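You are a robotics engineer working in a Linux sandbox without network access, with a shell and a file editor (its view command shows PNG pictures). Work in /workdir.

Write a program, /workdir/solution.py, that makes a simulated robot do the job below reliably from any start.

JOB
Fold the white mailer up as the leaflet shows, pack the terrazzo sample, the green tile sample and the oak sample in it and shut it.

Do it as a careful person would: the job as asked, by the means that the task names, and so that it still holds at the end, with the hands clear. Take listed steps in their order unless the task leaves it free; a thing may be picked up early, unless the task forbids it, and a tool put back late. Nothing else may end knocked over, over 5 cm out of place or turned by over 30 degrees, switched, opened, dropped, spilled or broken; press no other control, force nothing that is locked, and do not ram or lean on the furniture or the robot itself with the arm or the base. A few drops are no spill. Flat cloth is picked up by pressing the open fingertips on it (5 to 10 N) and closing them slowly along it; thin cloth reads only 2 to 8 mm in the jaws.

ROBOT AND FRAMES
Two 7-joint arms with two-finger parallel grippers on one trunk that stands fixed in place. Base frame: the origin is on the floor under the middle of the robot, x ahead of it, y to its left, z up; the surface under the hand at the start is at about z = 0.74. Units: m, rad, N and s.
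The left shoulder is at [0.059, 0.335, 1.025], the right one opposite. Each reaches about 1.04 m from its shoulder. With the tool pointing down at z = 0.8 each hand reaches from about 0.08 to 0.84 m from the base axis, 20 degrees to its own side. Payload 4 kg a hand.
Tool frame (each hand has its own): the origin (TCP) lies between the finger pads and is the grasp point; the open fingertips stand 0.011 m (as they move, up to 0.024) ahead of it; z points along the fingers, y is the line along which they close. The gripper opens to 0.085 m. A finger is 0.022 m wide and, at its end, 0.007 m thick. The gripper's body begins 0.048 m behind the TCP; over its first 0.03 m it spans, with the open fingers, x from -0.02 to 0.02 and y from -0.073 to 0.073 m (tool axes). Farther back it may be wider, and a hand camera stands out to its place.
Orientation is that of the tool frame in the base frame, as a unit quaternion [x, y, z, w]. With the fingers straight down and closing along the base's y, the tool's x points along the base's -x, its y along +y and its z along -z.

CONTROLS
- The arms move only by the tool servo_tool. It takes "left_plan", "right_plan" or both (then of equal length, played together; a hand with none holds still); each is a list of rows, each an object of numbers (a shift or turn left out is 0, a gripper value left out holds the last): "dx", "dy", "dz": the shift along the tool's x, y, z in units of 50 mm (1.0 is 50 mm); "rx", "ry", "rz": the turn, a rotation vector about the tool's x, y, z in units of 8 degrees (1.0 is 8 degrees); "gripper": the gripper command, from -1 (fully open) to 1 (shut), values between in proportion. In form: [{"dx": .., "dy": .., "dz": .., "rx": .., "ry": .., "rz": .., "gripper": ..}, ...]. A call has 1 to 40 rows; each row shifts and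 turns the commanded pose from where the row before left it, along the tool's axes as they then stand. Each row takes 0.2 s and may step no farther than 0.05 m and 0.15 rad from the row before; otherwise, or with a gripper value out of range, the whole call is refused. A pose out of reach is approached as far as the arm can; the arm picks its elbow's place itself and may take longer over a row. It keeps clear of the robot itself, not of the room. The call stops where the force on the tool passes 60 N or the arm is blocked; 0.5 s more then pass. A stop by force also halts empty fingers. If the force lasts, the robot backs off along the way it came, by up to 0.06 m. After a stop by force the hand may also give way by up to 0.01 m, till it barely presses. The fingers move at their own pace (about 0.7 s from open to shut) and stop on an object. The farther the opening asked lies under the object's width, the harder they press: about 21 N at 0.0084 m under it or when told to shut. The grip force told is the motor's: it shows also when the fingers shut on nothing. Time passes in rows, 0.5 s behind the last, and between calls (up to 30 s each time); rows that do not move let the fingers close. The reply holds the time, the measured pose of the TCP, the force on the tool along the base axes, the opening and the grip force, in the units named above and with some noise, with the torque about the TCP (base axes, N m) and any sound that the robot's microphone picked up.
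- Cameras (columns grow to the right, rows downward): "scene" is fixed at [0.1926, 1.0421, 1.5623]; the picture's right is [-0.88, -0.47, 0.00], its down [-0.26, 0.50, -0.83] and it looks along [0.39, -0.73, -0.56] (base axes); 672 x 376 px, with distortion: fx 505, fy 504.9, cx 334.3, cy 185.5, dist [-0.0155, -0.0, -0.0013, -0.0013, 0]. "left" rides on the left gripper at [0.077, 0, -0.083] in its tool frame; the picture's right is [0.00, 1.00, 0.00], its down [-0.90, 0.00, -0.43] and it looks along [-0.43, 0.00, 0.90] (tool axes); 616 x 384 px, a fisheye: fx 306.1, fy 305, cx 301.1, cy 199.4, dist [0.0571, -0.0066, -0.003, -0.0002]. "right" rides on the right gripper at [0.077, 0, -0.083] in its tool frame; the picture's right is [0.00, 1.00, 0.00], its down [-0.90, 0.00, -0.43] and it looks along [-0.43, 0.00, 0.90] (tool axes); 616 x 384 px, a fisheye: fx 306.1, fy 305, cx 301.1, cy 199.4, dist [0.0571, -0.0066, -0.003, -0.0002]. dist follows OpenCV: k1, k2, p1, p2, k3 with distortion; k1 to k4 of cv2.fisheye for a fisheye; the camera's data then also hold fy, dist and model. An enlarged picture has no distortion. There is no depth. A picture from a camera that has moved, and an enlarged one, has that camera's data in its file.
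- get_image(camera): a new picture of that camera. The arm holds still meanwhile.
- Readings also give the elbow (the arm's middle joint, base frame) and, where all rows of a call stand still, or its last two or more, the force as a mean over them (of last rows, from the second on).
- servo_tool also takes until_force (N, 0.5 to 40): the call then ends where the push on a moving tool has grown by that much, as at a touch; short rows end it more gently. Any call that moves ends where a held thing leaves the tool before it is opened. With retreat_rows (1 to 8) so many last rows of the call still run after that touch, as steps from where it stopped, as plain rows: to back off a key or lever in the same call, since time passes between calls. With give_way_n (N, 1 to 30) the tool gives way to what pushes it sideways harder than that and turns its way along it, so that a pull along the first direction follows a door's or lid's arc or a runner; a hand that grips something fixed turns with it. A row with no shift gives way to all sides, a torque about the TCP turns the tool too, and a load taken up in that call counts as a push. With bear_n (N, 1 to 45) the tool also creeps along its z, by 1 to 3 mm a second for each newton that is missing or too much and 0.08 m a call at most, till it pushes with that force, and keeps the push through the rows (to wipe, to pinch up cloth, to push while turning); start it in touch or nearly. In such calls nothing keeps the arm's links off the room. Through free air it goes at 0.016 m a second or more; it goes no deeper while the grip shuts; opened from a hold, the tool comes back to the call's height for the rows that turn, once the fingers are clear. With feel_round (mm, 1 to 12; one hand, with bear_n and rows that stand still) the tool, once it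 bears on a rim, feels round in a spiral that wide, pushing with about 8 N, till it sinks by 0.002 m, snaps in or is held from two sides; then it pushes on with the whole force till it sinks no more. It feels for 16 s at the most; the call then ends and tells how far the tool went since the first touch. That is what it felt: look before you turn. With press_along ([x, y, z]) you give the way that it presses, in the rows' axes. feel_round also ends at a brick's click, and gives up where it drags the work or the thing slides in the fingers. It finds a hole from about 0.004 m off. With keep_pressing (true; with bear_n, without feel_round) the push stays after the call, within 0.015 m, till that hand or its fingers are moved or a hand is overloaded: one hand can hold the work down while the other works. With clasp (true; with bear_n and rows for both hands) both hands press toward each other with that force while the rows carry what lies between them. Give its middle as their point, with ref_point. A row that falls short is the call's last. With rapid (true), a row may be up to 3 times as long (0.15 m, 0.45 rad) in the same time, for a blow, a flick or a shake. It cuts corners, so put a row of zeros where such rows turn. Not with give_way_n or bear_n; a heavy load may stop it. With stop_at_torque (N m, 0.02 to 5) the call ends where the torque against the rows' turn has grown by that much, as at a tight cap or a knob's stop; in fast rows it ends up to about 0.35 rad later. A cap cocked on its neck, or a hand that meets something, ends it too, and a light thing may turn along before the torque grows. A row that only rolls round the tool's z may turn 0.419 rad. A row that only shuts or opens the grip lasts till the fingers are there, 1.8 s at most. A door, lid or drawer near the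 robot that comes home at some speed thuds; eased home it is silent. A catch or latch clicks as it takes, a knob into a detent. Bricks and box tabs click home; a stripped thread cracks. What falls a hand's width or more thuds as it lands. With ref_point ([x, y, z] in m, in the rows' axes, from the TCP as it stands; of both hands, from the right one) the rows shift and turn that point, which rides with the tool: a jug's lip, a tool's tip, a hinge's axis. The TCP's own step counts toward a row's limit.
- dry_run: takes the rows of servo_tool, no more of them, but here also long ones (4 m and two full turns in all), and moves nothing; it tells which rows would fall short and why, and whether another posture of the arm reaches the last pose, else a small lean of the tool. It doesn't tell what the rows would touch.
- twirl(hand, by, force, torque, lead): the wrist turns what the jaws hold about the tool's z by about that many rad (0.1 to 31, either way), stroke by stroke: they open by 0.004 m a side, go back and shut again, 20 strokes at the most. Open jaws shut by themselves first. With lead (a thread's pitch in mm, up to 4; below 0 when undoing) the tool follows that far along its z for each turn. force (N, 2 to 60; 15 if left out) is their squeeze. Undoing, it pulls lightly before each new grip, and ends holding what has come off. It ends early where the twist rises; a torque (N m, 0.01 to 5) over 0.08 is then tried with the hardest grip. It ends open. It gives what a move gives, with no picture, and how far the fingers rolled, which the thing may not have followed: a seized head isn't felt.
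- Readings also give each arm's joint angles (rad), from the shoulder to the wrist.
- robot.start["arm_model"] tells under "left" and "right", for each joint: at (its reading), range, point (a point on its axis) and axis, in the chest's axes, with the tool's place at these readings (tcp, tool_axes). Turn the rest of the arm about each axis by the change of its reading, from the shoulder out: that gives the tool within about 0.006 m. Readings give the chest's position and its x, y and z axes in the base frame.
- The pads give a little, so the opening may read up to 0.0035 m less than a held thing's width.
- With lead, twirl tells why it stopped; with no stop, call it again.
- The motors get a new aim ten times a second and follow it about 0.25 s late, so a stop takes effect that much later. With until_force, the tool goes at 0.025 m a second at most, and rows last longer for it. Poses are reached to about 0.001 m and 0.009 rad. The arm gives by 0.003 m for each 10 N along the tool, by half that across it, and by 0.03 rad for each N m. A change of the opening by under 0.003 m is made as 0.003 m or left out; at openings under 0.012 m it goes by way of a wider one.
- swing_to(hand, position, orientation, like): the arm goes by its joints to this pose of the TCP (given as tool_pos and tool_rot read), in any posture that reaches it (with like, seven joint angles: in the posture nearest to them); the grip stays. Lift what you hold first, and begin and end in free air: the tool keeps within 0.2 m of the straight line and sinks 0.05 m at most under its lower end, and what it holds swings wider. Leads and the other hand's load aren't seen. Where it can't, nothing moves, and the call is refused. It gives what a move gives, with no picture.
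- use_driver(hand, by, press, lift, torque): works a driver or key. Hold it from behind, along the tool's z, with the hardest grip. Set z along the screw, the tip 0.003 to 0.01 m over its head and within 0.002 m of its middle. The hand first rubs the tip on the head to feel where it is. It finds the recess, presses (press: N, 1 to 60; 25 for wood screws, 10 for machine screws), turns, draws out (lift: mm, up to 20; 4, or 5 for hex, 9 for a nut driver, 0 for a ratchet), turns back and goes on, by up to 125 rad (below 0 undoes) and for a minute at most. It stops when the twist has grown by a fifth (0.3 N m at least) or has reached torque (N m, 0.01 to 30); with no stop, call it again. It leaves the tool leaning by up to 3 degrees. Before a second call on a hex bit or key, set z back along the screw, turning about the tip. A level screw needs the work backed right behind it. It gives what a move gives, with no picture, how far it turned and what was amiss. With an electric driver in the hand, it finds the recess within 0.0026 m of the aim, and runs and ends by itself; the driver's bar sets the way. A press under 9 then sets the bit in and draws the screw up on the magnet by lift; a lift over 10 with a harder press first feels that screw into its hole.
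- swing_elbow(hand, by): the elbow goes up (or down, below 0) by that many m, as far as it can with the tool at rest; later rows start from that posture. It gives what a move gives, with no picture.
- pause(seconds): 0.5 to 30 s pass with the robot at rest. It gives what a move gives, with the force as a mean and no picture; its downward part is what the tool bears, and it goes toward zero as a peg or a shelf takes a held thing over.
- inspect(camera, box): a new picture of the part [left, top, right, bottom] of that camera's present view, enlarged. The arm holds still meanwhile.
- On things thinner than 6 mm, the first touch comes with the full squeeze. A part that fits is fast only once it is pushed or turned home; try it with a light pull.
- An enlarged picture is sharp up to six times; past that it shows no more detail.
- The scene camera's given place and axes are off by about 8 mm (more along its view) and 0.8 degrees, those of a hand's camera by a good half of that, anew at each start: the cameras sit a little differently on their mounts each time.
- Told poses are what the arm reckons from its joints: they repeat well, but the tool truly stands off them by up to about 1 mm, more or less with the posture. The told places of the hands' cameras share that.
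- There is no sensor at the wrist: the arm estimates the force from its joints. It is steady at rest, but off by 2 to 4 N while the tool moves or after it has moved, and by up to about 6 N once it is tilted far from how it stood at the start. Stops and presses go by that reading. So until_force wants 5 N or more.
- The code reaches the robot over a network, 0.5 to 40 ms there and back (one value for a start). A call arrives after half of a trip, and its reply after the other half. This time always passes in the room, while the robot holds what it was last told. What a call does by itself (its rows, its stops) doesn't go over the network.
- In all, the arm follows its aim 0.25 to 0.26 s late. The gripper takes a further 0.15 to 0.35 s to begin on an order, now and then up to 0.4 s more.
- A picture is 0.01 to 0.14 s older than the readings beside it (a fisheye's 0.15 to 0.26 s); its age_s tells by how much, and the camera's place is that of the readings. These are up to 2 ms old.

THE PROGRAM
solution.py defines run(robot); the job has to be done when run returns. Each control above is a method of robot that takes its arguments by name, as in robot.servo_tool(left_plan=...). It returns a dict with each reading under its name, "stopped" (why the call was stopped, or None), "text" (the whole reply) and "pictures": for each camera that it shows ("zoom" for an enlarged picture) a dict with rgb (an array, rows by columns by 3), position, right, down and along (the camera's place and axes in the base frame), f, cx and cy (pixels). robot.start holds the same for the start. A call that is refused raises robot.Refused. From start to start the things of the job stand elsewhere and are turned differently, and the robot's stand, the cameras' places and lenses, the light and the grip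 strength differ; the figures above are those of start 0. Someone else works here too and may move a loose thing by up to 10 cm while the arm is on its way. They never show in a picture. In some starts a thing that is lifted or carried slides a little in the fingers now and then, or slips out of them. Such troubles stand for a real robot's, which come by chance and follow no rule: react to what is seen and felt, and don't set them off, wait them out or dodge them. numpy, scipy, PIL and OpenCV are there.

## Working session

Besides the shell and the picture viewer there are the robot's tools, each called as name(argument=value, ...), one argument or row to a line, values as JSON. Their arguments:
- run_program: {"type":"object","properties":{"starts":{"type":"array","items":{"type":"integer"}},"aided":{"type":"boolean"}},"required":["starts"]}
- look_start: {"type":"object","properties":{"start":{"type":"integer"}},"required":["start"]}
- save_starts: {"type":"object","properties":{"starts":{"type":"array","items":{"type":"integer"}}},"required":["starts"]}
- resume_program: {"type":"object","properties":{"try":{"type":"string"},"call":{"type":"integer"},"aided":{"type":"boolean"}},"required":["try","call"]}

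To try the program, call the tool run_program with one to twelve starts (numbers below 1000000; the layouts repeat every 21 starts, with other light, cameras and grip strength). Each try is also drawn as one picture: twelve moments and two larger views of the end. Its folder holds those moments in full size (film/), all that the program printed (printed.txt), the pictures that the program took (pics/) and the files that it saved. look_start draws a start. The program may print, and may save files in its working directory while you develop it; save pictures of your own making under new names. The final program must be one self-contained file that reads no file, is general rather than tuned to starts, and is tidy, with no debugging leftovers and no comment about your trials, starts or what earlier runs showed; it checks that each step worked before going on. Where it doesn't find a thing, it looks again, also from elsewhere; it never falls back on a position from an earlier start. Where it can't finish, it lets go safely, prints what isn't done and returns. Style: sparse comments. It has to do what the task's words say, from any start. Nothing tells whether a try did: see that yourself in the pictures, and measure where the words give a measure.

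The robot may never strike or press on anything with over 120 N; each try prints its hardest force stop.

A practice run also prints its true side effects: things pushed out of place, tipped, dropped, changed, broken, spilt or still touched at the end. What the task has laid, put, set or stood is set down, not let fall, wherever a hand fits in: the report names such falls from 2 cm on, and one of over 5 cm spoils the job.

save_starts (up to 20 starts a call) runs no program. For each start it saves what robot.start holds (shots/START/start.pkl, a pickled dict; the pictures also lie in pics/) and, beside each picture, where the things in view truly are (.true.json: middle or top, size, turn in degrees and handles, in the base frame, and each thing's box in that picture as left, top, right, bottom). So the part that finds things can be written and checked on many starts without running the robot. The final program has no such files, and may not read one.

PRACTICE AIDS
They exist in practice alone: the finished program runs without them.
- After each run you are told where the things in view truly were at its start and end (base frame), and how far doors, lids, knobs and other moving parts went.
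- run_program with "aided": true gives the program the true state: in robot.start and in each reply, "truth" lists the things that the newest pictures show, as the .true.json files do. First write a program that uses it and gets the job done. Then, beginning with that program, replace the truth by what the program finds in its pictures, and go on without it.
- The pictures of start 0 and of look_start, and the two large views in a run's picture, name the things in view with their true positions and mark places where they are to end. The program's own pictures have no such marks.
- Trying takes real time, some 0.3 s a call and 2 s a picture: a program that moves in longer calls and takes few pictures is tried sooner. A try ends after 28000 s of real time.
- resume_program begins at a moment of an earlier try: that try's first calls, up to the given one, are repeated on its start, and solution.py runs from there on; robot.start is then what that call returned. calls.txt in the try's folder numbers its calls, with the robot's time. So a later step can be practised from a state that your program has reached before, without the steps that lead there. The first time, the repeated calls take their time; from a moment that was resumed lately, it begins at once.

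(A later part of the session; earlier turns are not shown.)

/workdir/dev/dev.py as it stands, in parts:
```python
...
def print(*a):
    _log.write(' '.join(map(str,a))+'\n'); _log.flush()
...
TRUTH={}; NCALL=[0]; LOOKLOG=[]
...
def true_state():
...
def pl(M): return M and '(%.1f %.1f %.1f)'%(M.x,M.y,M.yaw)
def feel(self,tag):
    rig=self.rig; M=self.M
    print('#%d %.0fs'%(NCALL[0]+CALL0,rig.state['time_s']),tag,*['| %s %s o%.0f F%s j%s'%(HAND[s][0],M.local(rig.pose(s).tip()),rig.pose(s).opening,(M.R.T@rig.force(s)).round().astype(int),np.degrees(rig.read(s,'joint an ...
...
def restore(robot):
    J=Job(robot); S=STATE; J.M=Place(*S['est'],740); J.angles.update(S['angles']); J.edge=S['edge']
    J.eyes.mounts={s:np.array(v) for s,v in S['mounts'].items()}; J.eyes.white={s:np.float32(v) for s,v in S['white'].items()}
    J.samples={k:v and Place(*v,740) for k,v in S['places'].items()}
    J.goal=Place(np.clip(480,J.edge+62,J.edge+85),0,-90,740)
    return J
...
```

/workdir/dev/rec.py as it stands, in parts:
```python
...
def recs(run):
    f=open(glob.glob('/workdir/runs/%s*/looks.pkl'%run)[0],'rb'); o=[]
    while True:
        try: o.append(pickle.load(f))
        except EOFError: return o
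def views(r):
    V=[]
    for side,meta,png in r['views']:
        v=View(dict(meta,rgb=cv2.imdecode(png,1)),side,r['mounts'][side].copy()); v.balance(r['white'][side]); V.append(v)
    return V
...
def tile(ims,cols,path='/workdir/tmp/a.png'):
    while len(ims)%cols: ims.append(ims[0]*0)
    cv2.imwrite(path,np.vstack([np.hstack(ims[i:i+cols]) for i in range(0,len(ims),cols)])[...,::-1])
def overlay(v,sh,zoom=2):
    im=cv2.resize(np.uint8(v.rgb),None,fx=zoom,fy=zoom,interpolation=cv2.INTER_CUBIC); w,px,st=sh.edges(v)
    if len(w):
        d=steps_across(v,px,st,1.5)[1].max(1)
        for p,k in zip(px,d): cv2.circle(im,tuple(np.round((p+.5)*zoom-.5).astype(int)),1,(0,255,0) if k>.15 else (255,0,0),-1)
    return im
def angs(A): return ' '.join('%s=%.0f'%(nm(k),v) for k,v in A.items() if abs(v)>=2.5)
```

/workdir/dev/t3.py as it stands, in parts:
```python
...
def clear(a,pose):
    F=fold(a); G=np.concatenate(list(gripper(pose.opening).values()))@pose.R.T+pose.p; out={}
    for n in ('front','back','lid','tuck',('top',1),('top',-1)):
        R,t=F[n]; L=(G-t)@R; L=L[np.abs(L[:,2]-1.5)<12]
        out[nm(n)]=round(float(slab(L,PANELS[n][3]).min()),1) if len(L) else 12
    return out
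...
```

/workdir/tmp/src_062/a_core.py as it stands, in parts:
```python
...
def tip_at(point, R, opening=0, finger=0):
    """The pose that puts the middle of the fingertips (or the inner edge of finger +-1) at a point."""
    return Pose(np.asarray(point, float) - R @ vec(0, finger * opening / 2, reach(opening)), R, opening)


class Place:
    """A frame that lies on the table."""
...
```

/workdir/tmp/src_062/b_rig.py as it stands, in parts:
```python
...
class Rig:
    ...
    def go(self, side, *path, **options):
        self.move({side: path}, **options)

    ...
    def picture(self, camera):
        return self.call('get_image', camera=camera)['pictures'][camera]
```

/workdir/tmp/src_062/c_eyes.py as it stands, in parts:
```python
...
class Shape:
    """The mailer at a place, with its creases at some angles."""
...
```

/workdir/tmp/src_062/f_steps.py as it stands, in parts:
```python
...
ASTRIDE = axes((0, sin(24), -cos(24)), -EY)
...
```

```bash
cd /workdir; dev/s 063
```

```text
### /workdir/runs/063_start36
find blank; make room; raise front wall; raise back wall; 108; fold right ears in; fold left ears in; raise right wall; curled; latch right wall; !! call 202 ['heard: click']; o8.5 F32 g14; raise left wall; curled; latch left wall; o8.5 F32 g22; o8.5 F40 g22; !! call 264 ['heard: click']; o8.5 F47 g22; lay lid back; pack terrazzo sample; Backing off: fingers missed terrazzo sample.; stack 2.5; NOT DONE 0; stack 18.7; pack green tile sample; stack 34.4; pack oak sample; stack 50.5; fold wings in; shut lid; The mailer is folded, packed and shut.; 
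#484 1067s LOOK 0.67 (524.4 -17.0 -88.8) err None f=89 b=91 lid=90 tuck=90 fe=90/90 be=90/90 o=90/90 t=92/92 i=88/88 w=83/87 | true: 
### /workdir/runs/063_start37
find blank; make room; drag oak [688. 176. 740.] [708. 232. 740.]; drag terrazzo [844. -260. 740.] [732. -260. 740.]; raise front wall; raise back wall; 108; fold right ears in; fold left ears in; raise right wall; curled; latch right wall; o8.5 F32 g18; !! call 233 ['heard: click']; o8.5 F40 g18; raise left wall; curled; latch left wall; o8.5 F32 g4; lay lid back; pack terrazzo sample; stack 3.2; NOT DONE 0; stack 18.7; pack green tile sample; Backing off: fingers missed green tile sample.; stack 19.7; NOT DONE 0; stack 34.6; pack oak sample; stack 34.6; NOT DONE 0; stack 50.4; fold wings in; shut lid; The mailer is folded, packed and shut.; 
#579 1220s LOOK 0.61 (520.7 -16.1 -85.4) err None f=89 b=91 lid=91 tuck=74 fe=90/90 be=90/90 o=90/90 t=92/92 i=88/88 w=85/85 | true: 
### /workdir/runs/063_start38
find blank; make room; drag green tile [748. -352. 740.] [732. -428. 740.]; drag terrazzo [756. -200. 740.] [732. -260. 740.]; raise front wall; raise back wall; 108; fold right ears in; fold left ears in; raise right wall; curled; latch right wall; !! call 281 ['heard: click']; o8.5 F32 g13; raise left wall; curled; latch left wall; o8.5 F32 g42; lay lid back; pack terrazzo sample; stack 18.7; pack green tile sample; stack 34.6; pack oak sample; stack 50.6; fold wings in; shut lid; The mailer is folded, packed and shut.; 
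#531 1196s LOOK 0.63 (498.6 -10.4 -94.8) err None f=90 b=91 lid=90 tuck=85 fe=90/90 be=90/90 o=90/90 t=92/92 i=88/88 w=83/85 | true: 
### /workdir/runs/063_start39
find blank; make room; drag oak [748. 196. 740.] [720. 232. 740.]; drag green tile [800. -420. 740.] [732. -272. 740.]; raise front wall; raise back wall; 108; 108; fold right ears in; fold left ears in; raise right wall; curled; latch right wall; o8.5 F32 g5; raise left wall; curled; latch left wall; !! call 306 ['heard: click']; o8.5 F32 g4; lay lid back; pack terrazzo sample; stack 18.6; pack green tile sample; stack 34.6; pack oak sample; stack 50.4; fold wings in; shut lid; The mailer is folded, packed and shut.; 
#495 1122s LOOK 0.67 (489.2 -15.4 -90.8) err None f=89 b=91 lid=91 tuck=77 fe=90/90 be=90/90 o=90/90 t=92/92 i=88/88 w=84/86 | true: 
### /workdir/runs/063_start40
find blank; make room; drag terrazzo [824. -236. 740.] [732. -248. 740.]; raise front wall; raise back wall; 108; 108; fold right ears in; fold left ears in; raise right wall; curled; latch right wall; o8.5 F32 g5; raise left wall; curled; latch left wall; o8.5 F32 g0; o8.5 F40 g0; o8.5 F47 g0; o7.0 F32 g0; o7.0 F40 g0; o7.0 F47 g0; o9.2 F32 g0; o9.2 F40 g0; o9.2 F47 g0; o5.0 F32 g0; o5.0 F40 g0; o5.0 F47 g0; NOT DONE 0; Backing off: fingertips felt nothing.; drag green tile [620. -256. 740.] [648. -392. 740.]; o8.5 F32 g0; !! call 420 servo_tool stopped in row 2 (left hand): force on tool passed its limit at 62 N (the readings are from afte; o7.0 F32 g0; o7.0 F40 g1; o7.0 F47 g2; o9.2 F32 g1; o9.2 F40 g1; o9.2 F47 g2; o5.0 F32 g1; o5.0 F40 g1; o5.0 F47 g1; NOT DONE 1; !! call 482 servo_tool stopped in row 4 (left hand): force on tool passed its limit at 60 N (the readings are from afte; Backing off: a move was cut short (stopped in row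 4 (left hand): force on tool passed its limit at 60 N (the readings are; NOT DONE 2; o8.5 F32 g0; !! call 517 servo_tool stopped in row 2 (left hand): force on tool passed its limit at 61 N (the readings are from afte; o7.0 F32 g1; o7.0 F40 g0; !! call 522 servo_tool stopped in row 2 (left hand): force on tool passed its limit at 65 N (the readings are from afte; o9.2 F32 g0; o9.2 F40 g0; o9.2 F47 g1; o5.0 F32 g0; o5.0 F40 g0; o5.0 F47 g1; NOT DONE 3; Stopped: 4 tries did not work. Not done: latch left wall, lay lid back, pack terrazzo sample, pack green tile samp; 
#545 1114s LOOK 0.53 (478.5 -31.4 -85.0) err None f=91 b=89 lid=10 tuck=-1 fe=90/63 be=90/84 o=90/16 t=92/59 i=88/118 w=2/0 | true: 
### /workdir/runs/063_start41
find blank; make room; drag oak [752. 204. 740.] [732. 268. 740.]; drag green tile [576. -340. 740.] [576. -368. 740.]; drag terrazzo [820. -316. 740.] [732. -320. 740.]; raise front wall; raise back wall; 108; 108; fold right ears in; fold left ears in; raise right wall; curled; latch right wall; o8.5 F32 g4; raise left wall; curled; latch left wall; !! call 400 ['heard: click']; o8.5 F32 g11; lay lid back; pack terrazzo sample; stack 19.1; pack green tile sample; stack 34.8; pack oak sample; stack 50.8; fold wings in; shut lid; The mailer is folded, packed and shut.; 
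#589 1338s LOOK 0.65 (513.9 -6.0 -90.3) err None f=89 b=92 lid=90 tuck=80 fe=90/90 be=90/90 o=90/90 t=92/92 i=88/88 w=83/86 | true: 
```

```bash
cd /workdir; sed -n '/== raise the left wall/,$p' runs/063_start40/log.txt | grep -v '   sample' | sed -E 's/ j\[[^]]*\]//g; s/\[ +/[/g; s/ +/ /g; s/err None //; s/\| true://' | grep -v ' o[0-9]\.[0-9] F4' | cut -c1-200 | head -70
```

```text
== raise the left wall
#268 627s CONFIRM 0.63 59 1.0 (484.0 -5.2 -90.8) f=89 b=89 lid=8 fe=90/85 be=90/84 o=90/1 t=92/-1 i=88/-1 w=1/-1  
#270 631s preload | r [21.2 2. 5.1] o0 F[7 -2 27] | l [-204.8 -24.3 2.3] o62 F[-6 2 0]
#271 635s curled | r [21.2 2.1 5.2] o0 F[7 -2 27] | l [-167.5 -23.8 74.9] o62 F[-5 -1 8]
#279 645s LOOK 0.57 (483.2 -5.0 -91.0) f=89 b=89 lid=9 fe=90/86 be=90/84 o=90/1 t=92/-1 i=88/32  
#282 650s hook | r [21.2 2.9 5.1] o0 F[7 -2 26] | l [-201.1 -20.4 44.4] o48 F[1 2 0]
#283 656s side | r [21.5 2.8 5.1] o0 F[7 -4 24] | l [-43. -20.2 128.4] o48 F[0 2 1]
#295 674s LOOK 0.60 (484.3 -5.6 -91.0) f=89 b=89 lid=7 fe=90/87 be=90/85 o=90/35 t=92/-1 i=88/39  
== latch the left wall
#301 687s CONFIRM 0.67 67 0.6 (484.3 -5.6 -91.0) f=89 b=89 lid=7 fe=90/87 be=90/85 o=90/35 t=92/-1 i=88/39  
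#308 707s o8.5 F32 g0 | r [88.6 -16.7 65.5] o0 F[1 0 0] | l [-92.1 16.4 4.4] o8 F[-2 0 23]
#313 717s o7.0 F32 g0 | r [88.6 -16.7 65.5] o0 F[1 0 0] | l [-91.5 15.8 4.5] o6 F[-4 -2 23]
#318 726s o9.2 F32 g0 | r [88.6 -16.7 65.5] o0 F[1 0 0] | l [-91.2 15.5 4.3] o9 F[-1 0 24]
#323 736s o5.0 F32 g0 | r [88.6 -16.7 65.5] o0 F[1 0 0] | l [-92.1 14.7 4.5] o4 F[-3 -1 23]
#326 742s loose | r [88.5 -16.4 65.3] o0 F[1 -1 1] | l [-91.5 15. 4.7] o13 F[0 1 3]
 find 0.10037865 -169.00195 0.20352317 -73.8022 148.25629415544557
#338 755s LOOK 0.20 (483.5 -153.9 -88.3) f=89 b=89 lid=22 fe=90/87 be=90/84 o=90/79 t=92/40 i=88/85 w=1/-0  
NOT DONE 0
#343 766s SURVEY (483.5 -153.9 -88.3) f=89 b=89 lid=22 fe=90/87 be=90/84 o=90/79 t=92/40 i=88/85 w=1/-0  
#346 776s pressed | r [86.1 -17.5 65.4] o0 F[1 -1 0] | l [-18.8 2. 6.8] o0 F[1 4 11]
Backing off: the fingertips felt nothing.
 find 0.5347302 235.11794 0.21709582 -53.117046 75.90941165753401
#362 801s LOOK 0.53 (482.2 -179.8 -84.5) f=89 b=89 lid=8 tuck=-1 fe=90/86 be=90/85 o=90/81 t=92/40 i=88/85 w=1/0  
#367 808s SURVEY (482.2 -179.8 -84.5) f=89 b=89 lid=8 tuck=-1 fe=90/86 be=90/85 o=90/81 t=92/40 i=88/85 w=1/0  
#370 817s pressed | r [87.7 -16. 72. ] o0 F[2 0 13] | l [-20.6 0.7 5.3] o0 F[-2 -2 8]
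 find 0.2716761 -15.714876 0.18204491 -32.384247 17.45169879749533
#373 818s CONFIRM 0.27 -16 2.4 (482.2 -179.8 -84.5) f=89 b=89 lid=8 tuck=-1 fe=90/86 be=90/85 o=90/81 t=92/40 i=88/85 w=1/0  
#374 822s dragged | r [-92.7 -10.9 67.1] o0 F[1 0 -1] | l [-193.7 18.8 5.4] o0 F[6 0 13]
 find 0.5170525 197.95158 0.18016905 -113.59242 65.4430373488814
#383 830s LOOK 0.52 (489.4 -27.2 -81.5) f=88 b=89 lid=9 tuck=-2 fe=90/86 be=90/85 o=90/82 t=92/40 i=88/85 w=1/0  
#388 836s SURVEY (489.4 -27.2 -81.5) f=88 b=89 lid=9 tuck=-2 fe=90/86 be=90/85 o=90/82 t=92/40 i=88/85 w=1/0  
drag green tile [620. -256. 740.] [648. -392. 740.]
#391 851s pressed | r [246.3 94.5 15.8] o0 F[1 -3 16] | l [-235.1 36.5 440.2] o85 F[-1 1 -1]
#392 854s dragged | r [384.9 102.2 15.8] o0 F[0 0 14] | l [-235.1 36.5 440.2] o85 F[0 2 1]
 find 0.524488 205.55731 0.1686178 -110.503586 94.21490526972963
#401 867s LOOK 0.52 (488.1 -27.4 -81.5) f=90 b=89 lid=10 tuck=-1 fe=90/86 be=90/85 o=90/84 t=92/40 i=88/85 w=1/0  
#406 873s SURVEY (488.1 -27.4 -81.5) f=90 b=89 lid=10 tuck=-1 fe=90/86 be=90/85 o=90/84 t=92/40 i=88/85 w=1/0  
 find 0.44665906 26.265968 0.44666088 26.269909 0.45272004780923325
#412 884s CONFIRM 0.45 26 0.5 (488.1 -27.4 -81.5) f=90 b=89 lid=10 tuck=-1 fe=90/86 be=90/85 o=90/84 t=92/40 i=88/85 w=1/0  
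#419 899s o8.5 F32 g0 | r [88.3 -14.6 72. ] o0 F[1 0 11] | l [-90.9 21.6 21.7] o9 F[0 8 54]
 !! call 420 servo_tool stopped in row 2 (left hand): the force on the tool passed its limit at 62 N (the readings are from after the stop); the commanded pose is now the measured one []
#423 906s o7.0 F32 g0 | r [88.2 -13.7 72.8] o0 F[1 1 2] | l [-92.5 17.3 6.9] o7 F[-5 3 27]
#428 916s o9.2 F32 g1 | r [88. -14. 72.6] o0 F[-1 1 2] | l [-89.3 17. 7. ] o10 F[-4 3 23]
#433 925s o5.0 F32 g1 | r [88.5 -13.8 72.6] o0 F[0 0 2] | l [-90.1 16.6 7.1] o5 F[-4 1 22]
#436 931s loose | r [88.3 -14. 72.5] o0 F[-1 0 3] | l [-90.2 15.6 8.2] o13 F[1 2 3]
 find 0.5156571 247.996 0.5156557 247.98485 6.52568731543421
#448 944s LOOK 0.52 (482.1 -29.9 -77.6) f=90 b=89 lid=10 tuck=-1 fe=90/83 be=90/84 o=90/16 t=92/58 i=88/118 w=2/0  
NOT DONE 1
#453 955s SURVEY (482.1 -29.9 -77.6) f=90 b=89 lid=10 tuck=-1 fe=90/83 be=90/84 o=90/16 t=92/58 i=88/118 w=2/0  
#456 963s pressed | r [87.3 -15.1 71.9] o0 F[1 1 10] | l [-202.6 0.6 2.7] o0 F[-3 0 15]
 find 0.45016488 33.044216 0.45016488 33.044216 0.46686126404297673
#459 964s CONFIRM 0.45 33 0.5 (482.1 -29.9 -77.6) f=90 b=89 lid=10 tuck=-1 fe=90/83 be=90/84 o=90/16 t=92/58 i=88/118 w=2/0  
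#460 968s dragged | r [55.2 -27. 71.2] o0 F[5 2 9] | l [-224.4 43.4 2.5] o0 F[2 -4 15]
 find 0.5265966 266.76373 0.52658725 266.77017 6.373628704026808
#469 976s LOOK 0.53 (478.8 -6.3 -88.1) f=91 b=89 lid=10 tuck=-1 fe=90/77 be=90/84 o=90/13 t=92/57 i=88/116 w=2/0  
#474 982s SURVEY (478.8 -6.3 -88.1) f=91 b=89 lid=10 tuck=-1 fe=90/77 be=90/84 o=90/13 t=92/57 i=88/116 w=2/0  
#480 993s CONFIRM 0.62 60 0.8 (478.8 -6.3 -88.1) f=91 b=89 lid=10 tuck=-1 fe=90/77 be=90/84 o=90/13 t=92/57 i=88/116 w=2/0  
 !! call 482 servo_tool stopped in row 4 (left hand): the force on the tool passed its limit at 60 N (the readings are from after the stop); the commanded pose is now the measured one []
Backing off: a move was cut short (stopped in row 4 (left hand): the force on the tool passed its limit at 60 N (the readings are from after the stop); the commanded pose is now the measured one).
#498 1029s LOOK 0.64 (482.0 -30.8 -87.7) f=91 b=89 lid=10 tuck=-1 fe=90/70 be=90/83 o=90/15 t=92/0 i=88/0 w=1/0  
NOT DONE 2
#503 1038s SURVEY (482.0 -30.8 -87.7) f=91 b=89 lid=10 tuck=-1 fe=90/70 be=90/83 o=90/15 t=92/0 i=88/0 w=1/0  
#509 1049s CONFIRM 0.69 82 0.3 (482.0 -30.8 -87.7) f=91 b=89 lid=10 tuck=-1 fe=90/70 be=90/83 o=90/15 t=92/0 i=88/0 w=1/0  
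#516 1069s o8.5 F32 g0 | r [86.9 -15.6 71.9] o0 F[0 1 12] | l [-88.4 20.9 23.1] o9 F[-4 3 53]
 !! call 517 servo_tool stopped in row 2 (left hand): the force on the tool passed its limit at 61 N (the readings are from after the stop); the commanded pose is now the measured one []
#520 1077s o7.0 F32 g1 | r [86.7 -14.9 72.8] o0 F[1 1 2] | l [-87.1 21.9 21.5] o6 F[-3 4 49]
 !! call 522 servo_tool stopped in row 2 (left hand): the force on the tool passed its limit at 65 N (the readings are from after the stop); the commanded pose is now the measured one []
#525 1085s o9.2 F32 g0 | r [86.9 -14.7 72.8] o0 F[0 2 1] | l [-89.9 17.8 7.1] o8 F[-5 -1 24]
#530 1095s o5.0 F32 g0 | r [86.9 -14.8 72.7] o0 F[1 2 1] | l [-90.3 17.9 7. ] o5 F[-4 0 27]
#533 1101s loose | r [86.8 -14.8 72.6] o0 F[0 0 3] | l [-89.8 16.6 8.1] o13 F[0 1 2]
```

```bash
cd /workdir; cat > dev/t2.py <<'E'
from rec import *
R=recs(sys.argv[1]); ims=[]
for c in map(int,sys.argv[2:]):
    r=[r for r in R if r['call']==c][0]; print(r['tag'],angs(r['angles']))
    sh=Shape(Place(*r['est'],740),r['angles'])
    ims+=[overlay(v,sh,1.25) for v in views(r) if v.side==-1]
tile(ims,2)
E
cd dev; python3 t2.py 063_start40 279 295
```

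```text
look 0.57 front=89 back=89 lid=9 feR=90 beR=90 oR=90 tR=92 iR=88 feL=86 beL=84 iL=32
look 0.60 front=89 back=89 lid=7 feR=90 beR=90 oR=90 tR=92 iR=88 feL=87 beL=85 oL=35 iL=39
```

View /workdir/tmp/a.png

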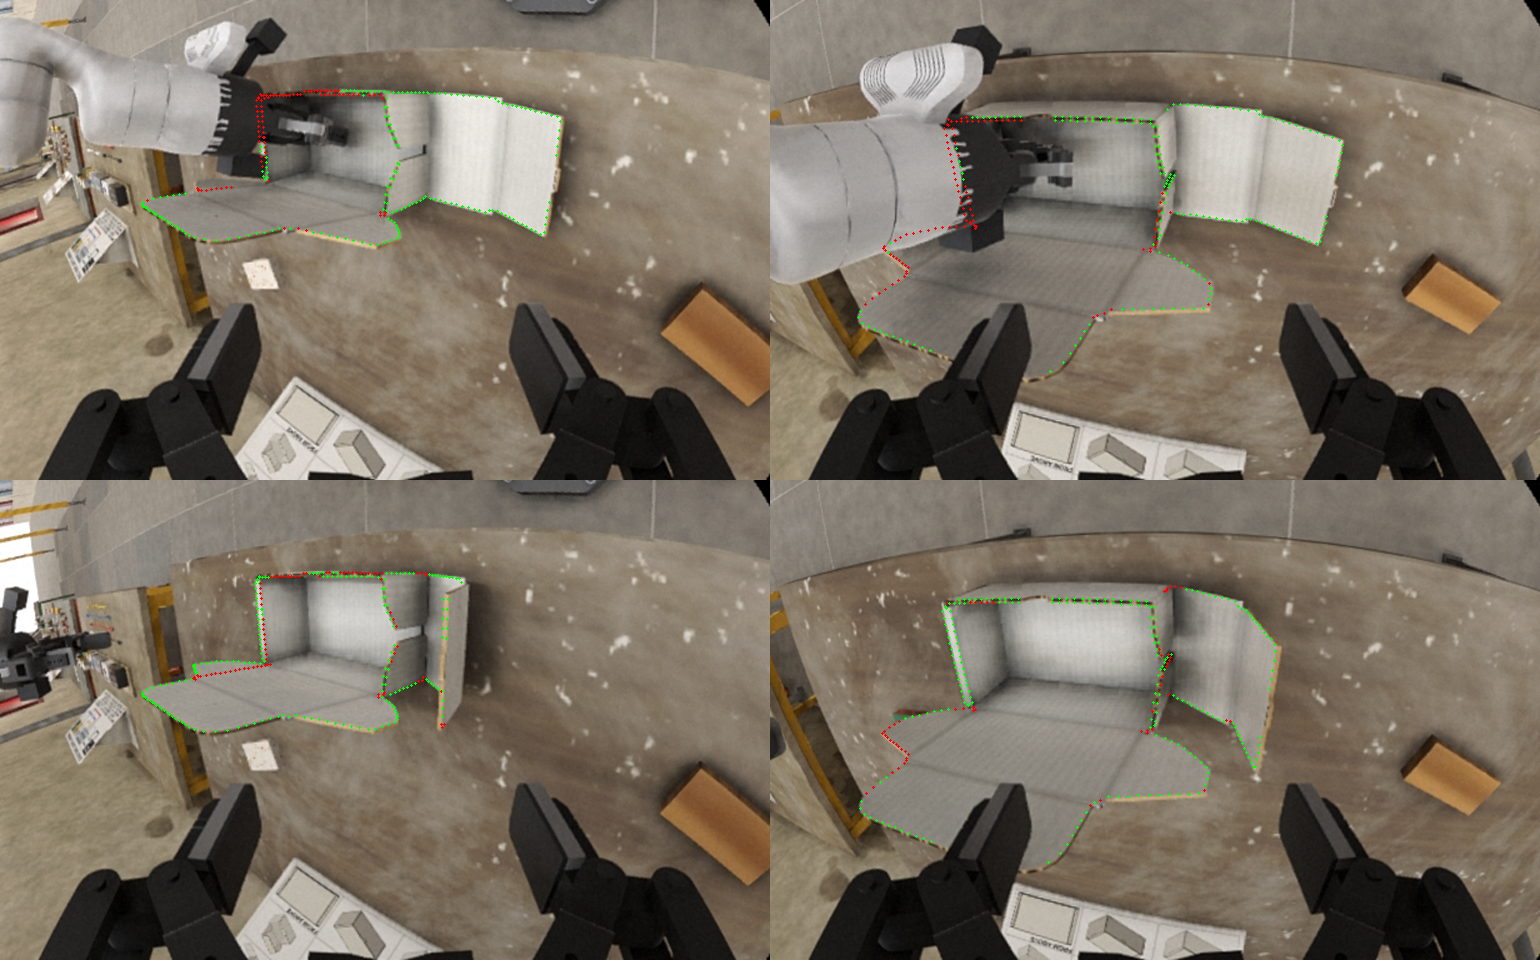

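```bash
cd /workdir; grep -h -A1 ' side |' runs/06*/log.txt runs/055*/log.txt | grep -o 'o=[0-9/-]* t=[0-9/-]* i=[0-9/-]*\|o=[0-9/-]* i=[0-9/-]*' | tr '\n' ';'; echo; grep -h ' side |' runs/063*/log.txt | sed -E 's/ j\[[^]]*\]//g; s/\[ +/[/g; s/ +/ /g'; cd dev; python3 t2.py 063_start40 362 448
```

```text
o=41/1 t=-1/-1 i=30/-1;o=90/40 t=92/-1 i=88/37;o=42/1 t=-1/-1 i=33/-1;o=37/1 t=-2/-1 i=40/-1;o=90/40 t=92/-1 i=88/35;o=42/1 i=29/-1;o=90/38 t=92/-1 i=88/37;o=42/1 t=-1/-1 i=30/-1;o=90/35 t=92/-1 i=88/39;o=41/1 t=-1/-1 i=32/-1;o=90/39 t=92/-1 i=88/37;
#169 416s side | r [46.1 -19.4 130.2] o48 F[4 3 -2] | l [-20.3 3.4 5.4] o0 F[-6 1 24]
#236 556s side | r [20.2 2.2 4.9] o0 F[1 -1 21] | l [-41.5 -19.8 127.4] o48 F[-2 0 1]
#199 471s side | r [43.4 -19.2 128.5] o48 F[-3 3 4] | l [-21.3 2.4 4.6] o0 F[-3 -2 22]
#267 612s side | r [20.2 1.2 4.9] o0 F[0 0 24] | l [-41.4 -19.4 127.3] o48 F[1 -1 1]
#247 581s side | r [46. -19.7 131. ] o48 F[3 2 2] | l [-19.4 2.1 5.1] o0 F[-3 -3 24]
#315 727s side | r [20.4 0.6 5.2] o0 F[4 -2 27] | l [-44.5 -20.5 129.1] o48 F[-1 -2 3]
#212 527s side | r [45.7 -19.8 130.9] o48 F[3 1 0] | l [-19.3 1.1 5.2] o0 F[-2 -4 27]
#280 669s side | r [21. 2.5 4.9] o0 F[5 -3 26] | l [-41.6 -19.7 127.5] o48 F[-1 0 1]
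#215 516s side | r [46. -19.8 130. ] o48 F[3 1 0] | l [-21.3 1.4 5.3] o0 F[-4 0 25]
#283 656s side | r [21.5 2.8 5.1] o0 F[7 -4 24] | l [-43. -20.2 128.4] o48 F[0 2 1]
#305 738s side | r [46.5 -18.5 131.3] o48 F[1 1 1] | l [-19.4 2.5 5.2] o0 F[-1 -2 24]
#374 884s side | r [20.7 3.5 5.4] o0 F[1 2 22] | l [-41.6 -19.6 127.7] o48 F[1 -1 3]
look 0.53 front=89 back=89 lid=8 feR=90 beR=90 oR=90 tR=92 iR=88 feL=86 beL=85 oL=81 tL=40 iL=85
look 0.52 front=90 back=89 lid=10 feR=90 beR=90 oR=90 tR=92 iR=88 feL=83 beL=84 oL=16 tL=58 iL=118
```

View /workdir/tmp/a.png

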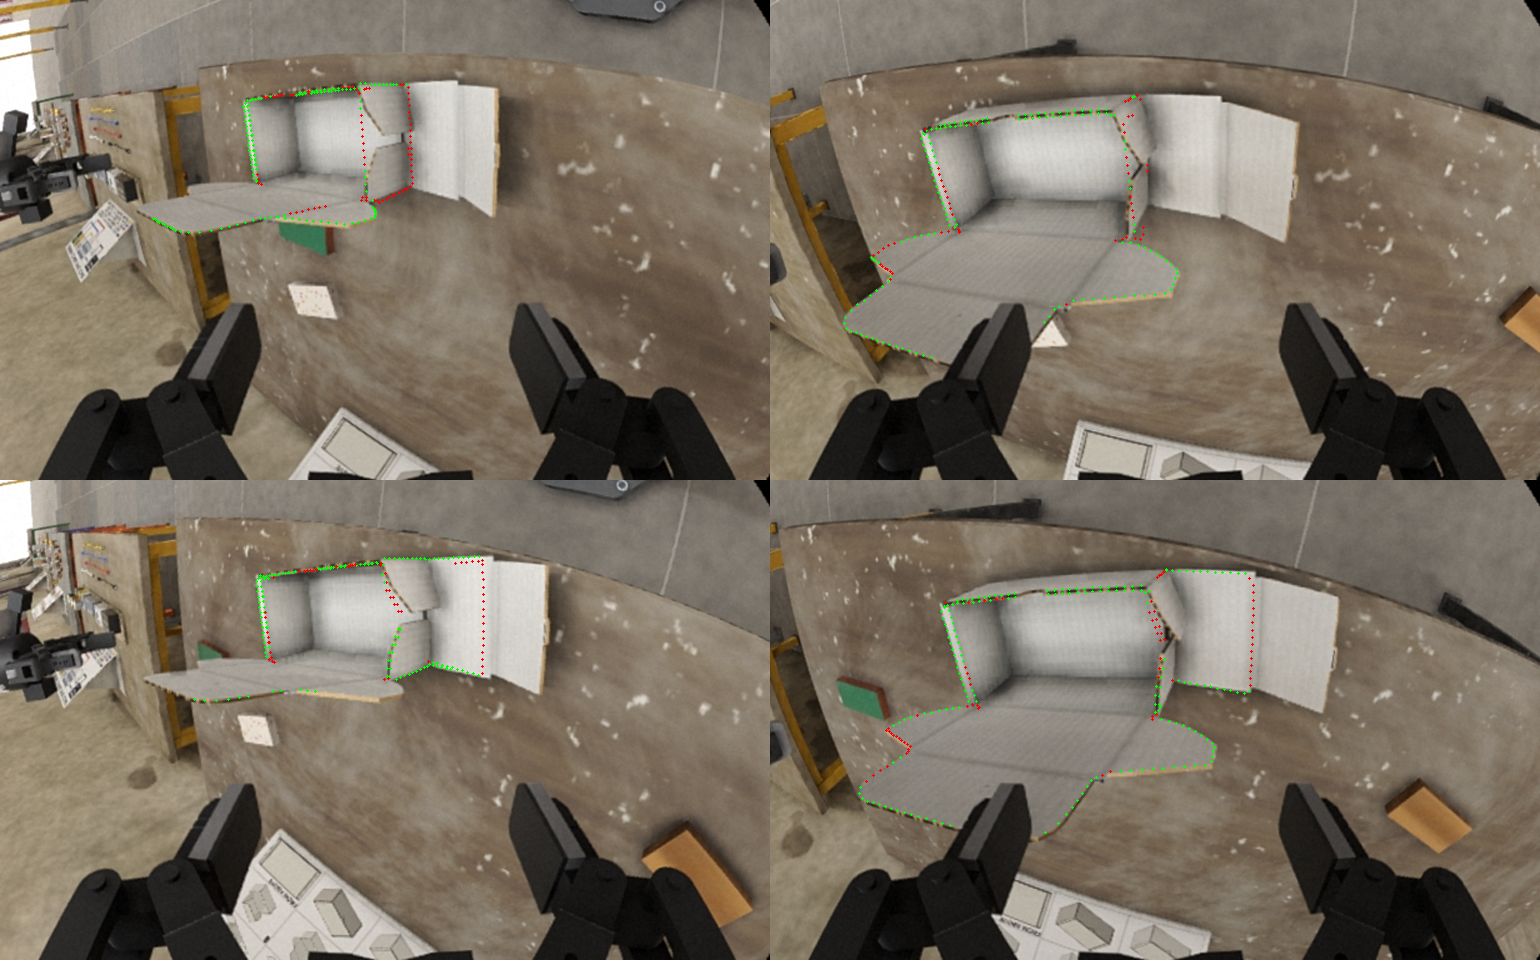

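```bash
cd /workdir; sed -n '296,310p' runs/063_start40/calls.txt | cut -c1-150; cat > dev/x3.py <<'E'
def main(robot):
    J=restore(robot); J.feel('now'); TRUTH.clear()
    for c in ('scene','left','right'): J.rig.picture(c)
    M,A=true_state(); print(pl(M),angs(A),TRUTH.get('white mailer',{}).get('tilt'))
E
dev/b x3.py 302 063_start40
```

```text
296 678.0 s servo_tool
297 679.6 s servo_tool
298 685.3 s servo_tool
299 686.4 s servo_tool
300 687.4 s pause
301 687.5 s get_image
302 689.9 s servo_tool
303 696.3 s servo_tool
304 697.8 s servo_tool
305 700.5 s servo_tool
306 702.4 s servo_tool
307 704.7 s servo_tool
308 707.0 s servo_tool
309 708.0 s servo_tool
310 708.9 s servo_tool
```

```bash
cd /workdir; cat > dev/x3.py <<'E'
def tr(J,tag):
    J.feel(tag); TRUTH.clear()
    for c in ('scene','left'): J.rig.picture(c)
    M,A=true_state(); print('   T',pl(M),angs(A),TRUTH.get('white mailer',{}).get('tilt'))
def main(robot):
    J=restore(robot); tr(J,'now'); side=-1
    def at(x, z, opening=60): return tip_at((x, 18, z), ASTRIDE, opening, -np.sign(ASTRIDE[0, 1]))
    for p in at(200, 59), at(180,70), at(160, 82), at(125, 102), at(100, 112), at(75, 112), at(55, 99), at(46, 82), at(44, 66, 55):
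        J.go(side,p,pace=10); tr(J,'roll')
E
dev/b x3.py 302 063_start40
```

```text
(no output)
```

resume_program(
  try="063_start40",
  call=302,
  aided=true,
)

```text
start 40: the program ran to its end; ended at 701 s after 29 calls; force stops 0; side effects: sample box left inner is still touched; picture: runs/064_start40/film.png
truly, at the start (base frame, m): white mailer middle [0.571, 0.101, 0.741], turned -123.0 degrees; terrazzo sample middle [0.824, -0.232, 0.748], turned -70.0 degrees; white mailer inside top [0.574, 0.099, 0.743], turned -123.0 degrees; green tile sample middle [0.621, -0.255, 0.748], turned -88.0 degrees; oak sample middle [0.591, 0.39, 0.748], turned 69.0 degrees; white mailer left front ear middle [0.56, 0.242, 0.741], turned to -0.0 degrees (shut 90.0, open 0.0); white mailer front wall middle [0.499, 0.148, 0.741], turned to 0.0 degrees (shut 90.0, open 0.0); white mailer left outer wall middle [0.64, 0.209, 0.741], turned to -0.0 degrees (shut 90.0, open 0.0); white mailer left wall top middle [0.66, 0.241, 0.741], turned to -0.0 degrees (shut 90.0, open 0.0); white mailer right front ear middle [0.439, 0.052, 0.741], turned to -0.0 degrees (shut 90.0, open 0.0); white mailer left inner wall middle [0.68, 0.272, 0.741], turned to -0.0 degrees (shut 90.0, open 0.0); white mailer left back ear middle [0.703, 0.15, 0.741], turned to 0.0 degrees (shut 90.0, open 0.0); white mailer back wall middle [0.643, 0.055, 0.741], turned to -0.0 degrees (shut 90.0, open 0.0); white mailer right outer wall middle [0.501, -0.006, 0.741], turned to -0.0 degrees (shut 90.0, open 0.0); white mailer right inner wall middle [0.461, -0.069, 0.741], turned to -0.0 degrees (shut 90.0, open 0.0); white mailer right wall top middle [0.481, -0.038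, 0.741], turned to -0.0 degrees (shut 90.0, open 0.0)
truly, at the end (base frame, m): white mailer middle [0.486, -0.169, 0.741], turned -88.0 degrees; terrazzo sample middle [0.736, -0.243, 0.748], turned -68.0 degrees; white mailer inside top [0.49, -0.168, 0.743], turned -88.0 degrees; green tile sample middle [0.621, -0.255, 0.748], turned -88.0 degrees; oak sample middle [0.591, 0.39, 0.748], turned 69.0 degrees; white mailer left front ear middle [0.453, -0.078, 0.775], turned to 85.9 degrees (shut 90.0, open 0.0); white mailer left inner wall middle [0.48, 0.007, 0.805], turned to 39.6 degrees (shut 90.0, open 0.0); white mailer left back ear middle [0.512, -0.076, 0.775], turned to 85.0 degrees (shut 90.0, open 0.0); white mailer left lid wing middle [0.529, -0.06, 0.859], turned to 0.7 degrees (shut 90.0, open 0.0); white mailer left wall top middle [0.481, -0.01, 0.772], turned to 1.9 degrees (shut 90.0, open 0.0); white mailer front wall middle [0.434, -0.17, 0.776], turned to 88.5 degrees (shut 90.0, open 0.0); white mailer left outer wall middle [0.482, -0.044, 0.756], turned to 24.9 degrees (shut 90.0, open 0.0); white mailer lid middle [0.533, -0.167, 0.86], turned to 8.1 degrees (shut 90.0, open 0.0); white mailer back wall middle [0.538, -0.167, 0.776], turned to 88.7 degrees (shut 90.0, open 0.0); white mailer tuck flap middle [0.524, -0.167, 0.94], turned to -0.1 degrees (shut 90.0, open 0.0); white mailer right wall top middle [0.489, -0.259, 0.81], turned to 93.3 degrees (shut 90.0, open 0.0)
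truly, parts that move: white mailer left front ear turns from 90 (shut) to 0 (open) degrees: -0 at the start, -27.9 to 145.8 on the way, 85.9 at the end; white mailer front wall turns from 90 (shut) to 0 (open) degrees: 0 at the start, 0 to 146.7 on the way, 88.5 at the end; white mailer left outer wall turns from 90 (shut) to 0 (open) degrees: -0 at the start, -2.2 to 47.8 on the way, 24.9 at the end; white mailer left wall top turns from 90 (shut) to 0 (open) degrees: -0 at the start, -0.5 to 10.7 on the way, 1.9 at the end; white mailer right front ear turns from 90 (shut) to 0 (open) degrees: -0 at the start, -27.9 to 147 on the way, 89.4 at the end; white mailer left inner wall turns from 90 (shut) to 0 (open) degrees: -0 at the start, -0 to 66.2 on the way, 39.6 at the end; white mailer left back ear turns from 90 (shut) to 0 (open) degrees: 0 at the start, -7.9 to 144.4 on the way, 85 at the end; white mailer back wall turns from 90 (shut) to 0 (open) degrees: -0 at the start, -0 to 93.5 on the way, 88.7 at the end
```

```bash
cd /workdir; dev/l | sed -E 's/ j\[[^]]*\]//g; s/\[ +/[/g; s/ +/ /g' | cut -c1-170
```

```text
#302 690s now | r [86.9 -16. 71.9] o0 F[0 -2 16] | l [-265.8 17.4 64.8] o60 F[-1 1 0]
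 T (484.7 -5.9 -91.1) f=88 b=88 lid=8 fe=90/0 be=90/0 o=90/0 t=91/1 i=88/37 w=1/0 0
#305 691s roll | r [86.9 -16. 71.9] o0 F[0 -2 16] | l [-229.8 17.9 59.1] o60 F[0 2 0]
 T (484.6 -6.0 -90.9) f=88 b=88 lid=8 fe=90/0 be=90/0 o=90/38 t=91/2 i=88/39 w=1/0 0
#308 692s roll | r [86.9 -16. 71.9] o0 F[0 -2 16] | l [-209.3 17.5 70.1] o60 F[-1 1 1]
 T (484.6 -6.0 -90.9) f=88 b=88 lid=8 fe=90/0 be=90/0 o=90/48 t=91/2 i=88/40 w=1/1 0
#311 694s roll | r [91.9 -15.4 71.9] o0 F[8 -4 16] | l [-198.4 18.9 83. ] o59 F[-15 2 6]
 T (485.3 -7.0 -90.9) f=88 b=88 lid=8 fe=90/0 be=90/0 o=90/48 t=91/2 i=88/41 w=1/1 3
#314 695s roll | r [88.8 -16.3 64.8] o0 F[2 1 -2] | l [-154.4 17.4 101.2] o60 F[-1 1 -1]
 T (485.1 -54.2 -87.4) f=88 b=88 lid=8 fe=89/0 be=89/0 o=90/48 t=93/2 i=86/39 w=1/1 0
#317 696s roll | r [88.7 -16.2 64.8] o0 F[2 1 -2] | l [-129.9 17.5 111.3] o60 F[-1 2 0]
 T (485.0 -68.9 -87.6) f=88 b=89 lid=8 fe=89/0 be=89/0 o=90/48 t=93/2 i=86/39 w=1/1 0
#320 698s roll | r [88.8 -16.2 64.8] o0 F[2 1 -2] | l [-105.3 18.2 111.6] o60 F[-2 2 0]
 T (484.6 -90.9 -87.9) f=88 b=89 lid=8 fe=89/0 be=89/0 o=90/48 t=93/2 i=86/40 w=1/1 0
#323 699s roll | r [88.7 -16.3 64.8] o0 F[1 1 -2] | l [-84.8 17.3 98.5] o60 F[-2 2 1]
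 T (484.0 -111.7 -88.3) f=88 b=89 lid=8 fe=89/86 be=89/85 o=90/48 t=93/3 i=86/41 w=1/1 0
#326 700s roll | r [88.8 -16.3 64.8] o0 F[1 1 -2] | l [-75.6 17.9 81.7] o60 F[-2 2 0]
 T (484.3 -129.3 -88.1) f=88 b=89 lid=8 fe=89/86 be=89/85 o=90/34 t=93/6 i=86/54 w=1/1 0
#329 701s roll | r [88.7 -16.3 64.8] o0 F[1 1 -2] | l [-71.1 18. 64.9] o55 F[0 2 1]
 T (485.7 -168.6 -88.4) f=88 b=89 lid=8 fe=89/86 be=89/85 o=90/25 t=93/2 i=86/40 w=1/1 0
```

```bash
cd /workdir; for d in runs/05[345]_*; do echo -n "${d: -7} "; grep -A1 ' side |' $d/log.txt | grep '  T ' | sed -E 's/.*\) //; s/tilt.*//' | tr '\n' '|'; grep -A12 ' side |' $d/log.txt | grep LOOK | grep -oE 'f=[0-9]+ b=[0-9]+|fe=[0-9/]+ be=[0-9/]+ o=[0-9/]+' | tr '\n' ' '; echo; done;  for d in runs/063_*; do echo -n "${d: -7} "; grep -A12 ' side |' $d/log.txt | grep LOOK | grep -oE 'f=[0-9]+ b=[0-9]+|fe=[0-9/]+ be=[0-9/]+ o=[0-9/]+' | tr '\n' ' '; echo; done; grep -A1 ' ear |' runs/055_start29/log.txt | sed -E 's/ j\[[^]]*\]//g; s/\[ +/[/g; s/ +/ /g'
```

```text
_start5 iR=48 tR=10 lid=3 |iL=63 tL=9 |f=82 b=77 fe=86/85 be=85/84 o=41/1 f=89 b=89 fe=90/86 be=90/84 o=90/1 f=89 b=88 fe=90/86 be=90/85 o=90/39 f=90 b=89 fe=90/90 be=90/90 o=90/90 
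_start6 front=84 iR=50 tR=9 oR=80 |iL=62 tL=10 |f=84 b=76 fe=87/86 be=87/86 o=41/1 f=89 b=88 fe=90/86 be=90/86 o=90/1 f=89 b=88 fe=90/86 be=90/87 o=90/40 f=89 b=89 fe=90/90 be=90/90 o=90/90 
_start7 iR=52 tR=9 oR=80 |iL=63 tL=10 |f=83 b=78 fe=86/85 be=85/83 o=41/1 f=89 b=89 fe=90/85 be=90/82 o=90/1 f=89 b=89 fe=90/86 be=90/83 o=90/38 
start21 iR=51 tR=9 oR=80 |iL=64 tL=9 |f=83 b=77 fe=86/87 be=86/86 o=42/1 f=89 b=88 fe=90/87 be=90/86 o=90/1 f=89 b=88 fe=90/88 be=90/87 o=90/40 f=89 b=89 fe=90/90 be=90/90 o=90/90 
start22 iR=48 tR=9 oR=83 |iL=52 tL=14 |f=82 b=75 fe=88/85 be=86/85 o=43/1 f=89 b=87 fe=90/85 be=90/85 o=90/1 f=89 b=88 fe=90/86 be=90/86 o=90/40 f=89 b=89 fe=90/90 be=90/90 o=90/90 
start23 iR=47 tR=9 feR=88 oR=82 |iL=59 tL=8 |f=82 b=78 fe=85/88 be=86/85 o=42/1 f=88 b=89 fe=90/88 be=90/85 o=90/1 f=89 b=88 fe=90/88 be=90/85 o=90/42 f=90 b=89 fe=90/90 be=90/90 o=90/90 
start24 iR=50 tR=10 |iL=60 iR=93 tR=86 tL=9 |f=82 b=77 fe=85/87 be=86/87 o=42/1 f=89 b=88 fe=90/87 be=90/87 o=90/1 f=89 b=88 fe=90/87 be=90/87 o=90/40 f=89 b=89 fe=90/90 be=90/90 o=90/90 
start25 iR=47 tR=10 feR=88 oR=81 |iL=56 tL=9 |f=83 b=76 fe=85/88 be=86/84 o=42/1 f=89 b=88 fe=90/87 be=90/83 o=90/1 f=89 b=88 fe=90/88 be=90/85 o=90/41 f=89 b=89 fe=90/90 be=90/90 o=90/90 
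start29 iR=48 tR=9 oR=81 |iL=59 tL=9 |f=82 b=77 fe=86/86 be=86/87 o=43/1 f=89 b=88 fe=90/87 be=90/88 o=90/41 f=89 b=89 fe=90/90 be=90/90 o=90/90 
start30 iR=49 tR=9 oR=81 |iL=60 tL=9 feL=88 |f=83 b=77 fe=86/85 be=87/86 o=42/1 f=89 b=89 fe=90/85 be=90/86 o=90/1 f=89 b=88 fe=90/86 be=90/87 o=90/40 f=89 b=89 fe=90/90 be=90/90 o=90/90 
start31 iR=44 tR=11 feR=88 oR=83 |iL=62 tL=9 feL=88 |f=82 b=78 fe=85/85 be=86/85 o=43/1 f=88 b=88 fe=90/85 be=90/85 o=90/1 f=89 b=88 fe=90/86 be=90/86 o=90/40 f=90 b=88 fe=90/90 be=90/90 o=90/90 
start32 iR=49 tR=9 oR=81 |iL=62 tL=9 |f=82 b=77 fe=87/85 be=86/86 o=42/1 f=89 b=88 fe=90/85 be=90/85 o=90/1 f=89 b=88 fe=90/87 be=90/86 o=90/40 f=89 b=89 fe=90/90 be=90/90 o=90/90 
start33 iR=47 tR=10 feR=88 lid=2 oR=80 |iL=60 tL=9 |f=84 b=76 fe=85/86 be=86/85 o=42/1 f=89 b=88 fe=90/86 be=90/85 o=90/1 f=89 b=88 fe=90/87 be=90/86 o=90/40 f=89 b=89 fe=90/90 be=90/90 o=90/90 
start34 iR=48 tR=9 oR=81 |iL=59 iR=93 tR=86 tL=9 |f=82 b=77 fe=85/87 be=85/85 o=42/1 f=89 b=89 fe=90/87 be=90/85 o=90/1 f=89 b=89 fe=90/87 be=90/85 o=90/40 
start35 iR=49 tR=9 lid=2 oR=82 |iL=60 tL=9 |f=84 b=78 fe=86/86 be=88/85 o=42/1 f=89 b=89 fe=90/87 be=90/85 o=90/1 f=89 b=88 fe=90/88 be=90/85 o=90/40 f=89 b=89 fe=90/90 be=90/90 o=90/90 
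start36 f=82 b=77 fe=86/86 be=86/86 o=41/1 f=89 b=89 fe=90/85 be=90/86 o=90/1 f=89 b=88 fe=90/87 be=90/87 o=90/40 f=90 b=89 fe=90/90 be=90/90 o=90/90 
start37 f=81 b=78 fe=87/89 be=84/85 o=42/1 f=89 b=89 fe=90/89 be=90/84 o=90/1 f=89 b=88 fe=90/90 be=90/85 o=90/42 f=90 b=89 fe=90/90 be=90/90 o=90/90 
start38 f=82 b=78 fe=87/85 be=86/85 o=37/1 f=89 b=89 fe=90/86 be=90/85 o=90/1 f=89 b=89 fe=90/86 be=90/86 o=90/40 f=90 b=89 fe=90/90 be=90/90 o=90/90 
start39 f=83 b=78 fe=86/87 be=86/84 o=42/1 f=89 b=88 fe=90/87 be=90/84 o=90/1 f=89 b=88 fe=90/88 be=90/85 o=90/38 f=90 b=89 fe=90/90 be=90/90 o=90/90 
start40 f=82 b=78 fe=86/86 be=86/85 o=42/1 f=89 b=89 fe=90/85 be=90/84 o=90/1 f=89 b=89 fe=90/87 be=90/85 o=90/35 
start41 f=82 b=80 fe=85/85 be=86/85 o=41/1 f=89 b=89 fe=90/85 be=90/84 o=90/1 f=89 b=89 fe=90/86 be=90/86 o=90/39 f=90 b=89 fe=90/90 be=90/90 o=90/90 
#136 318s ear | r [65.8 -22.9 12. ] o0 F[-1 -1 -1] | l [-199.5 -0.1 2.3] o0 F[-3 -4 41]
 T (512.0 -2.0 -86.9) feR=145 tilt 0
#141 337s ear | r [66.8 22.2 11.6] o0 F[0 -3 -1] | l [-199.4 -0.1 2.3] o0 F[-2 -4 40]
 T (511.9 -1.9 -86.9) beR=144 feR=85 tilt 0
--
#163 388s ear | r [201.1 -1.1 2.5] o0 F[2 -5 43] | l [-65.7 -22.1 11.1] o0 F[-1 0 1]
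 T (512.0 -2.0 -86.9) feL=146 tilt 0
#168 409s ear | r [201. -1.1 2.5] o0 F[2 -5 44] | l [-65.5 22.3 9.7] o0 F[-1 -1 0]
 T (511.8 -2.0 -86.9) beL=146 feL=86 tilt 0
```

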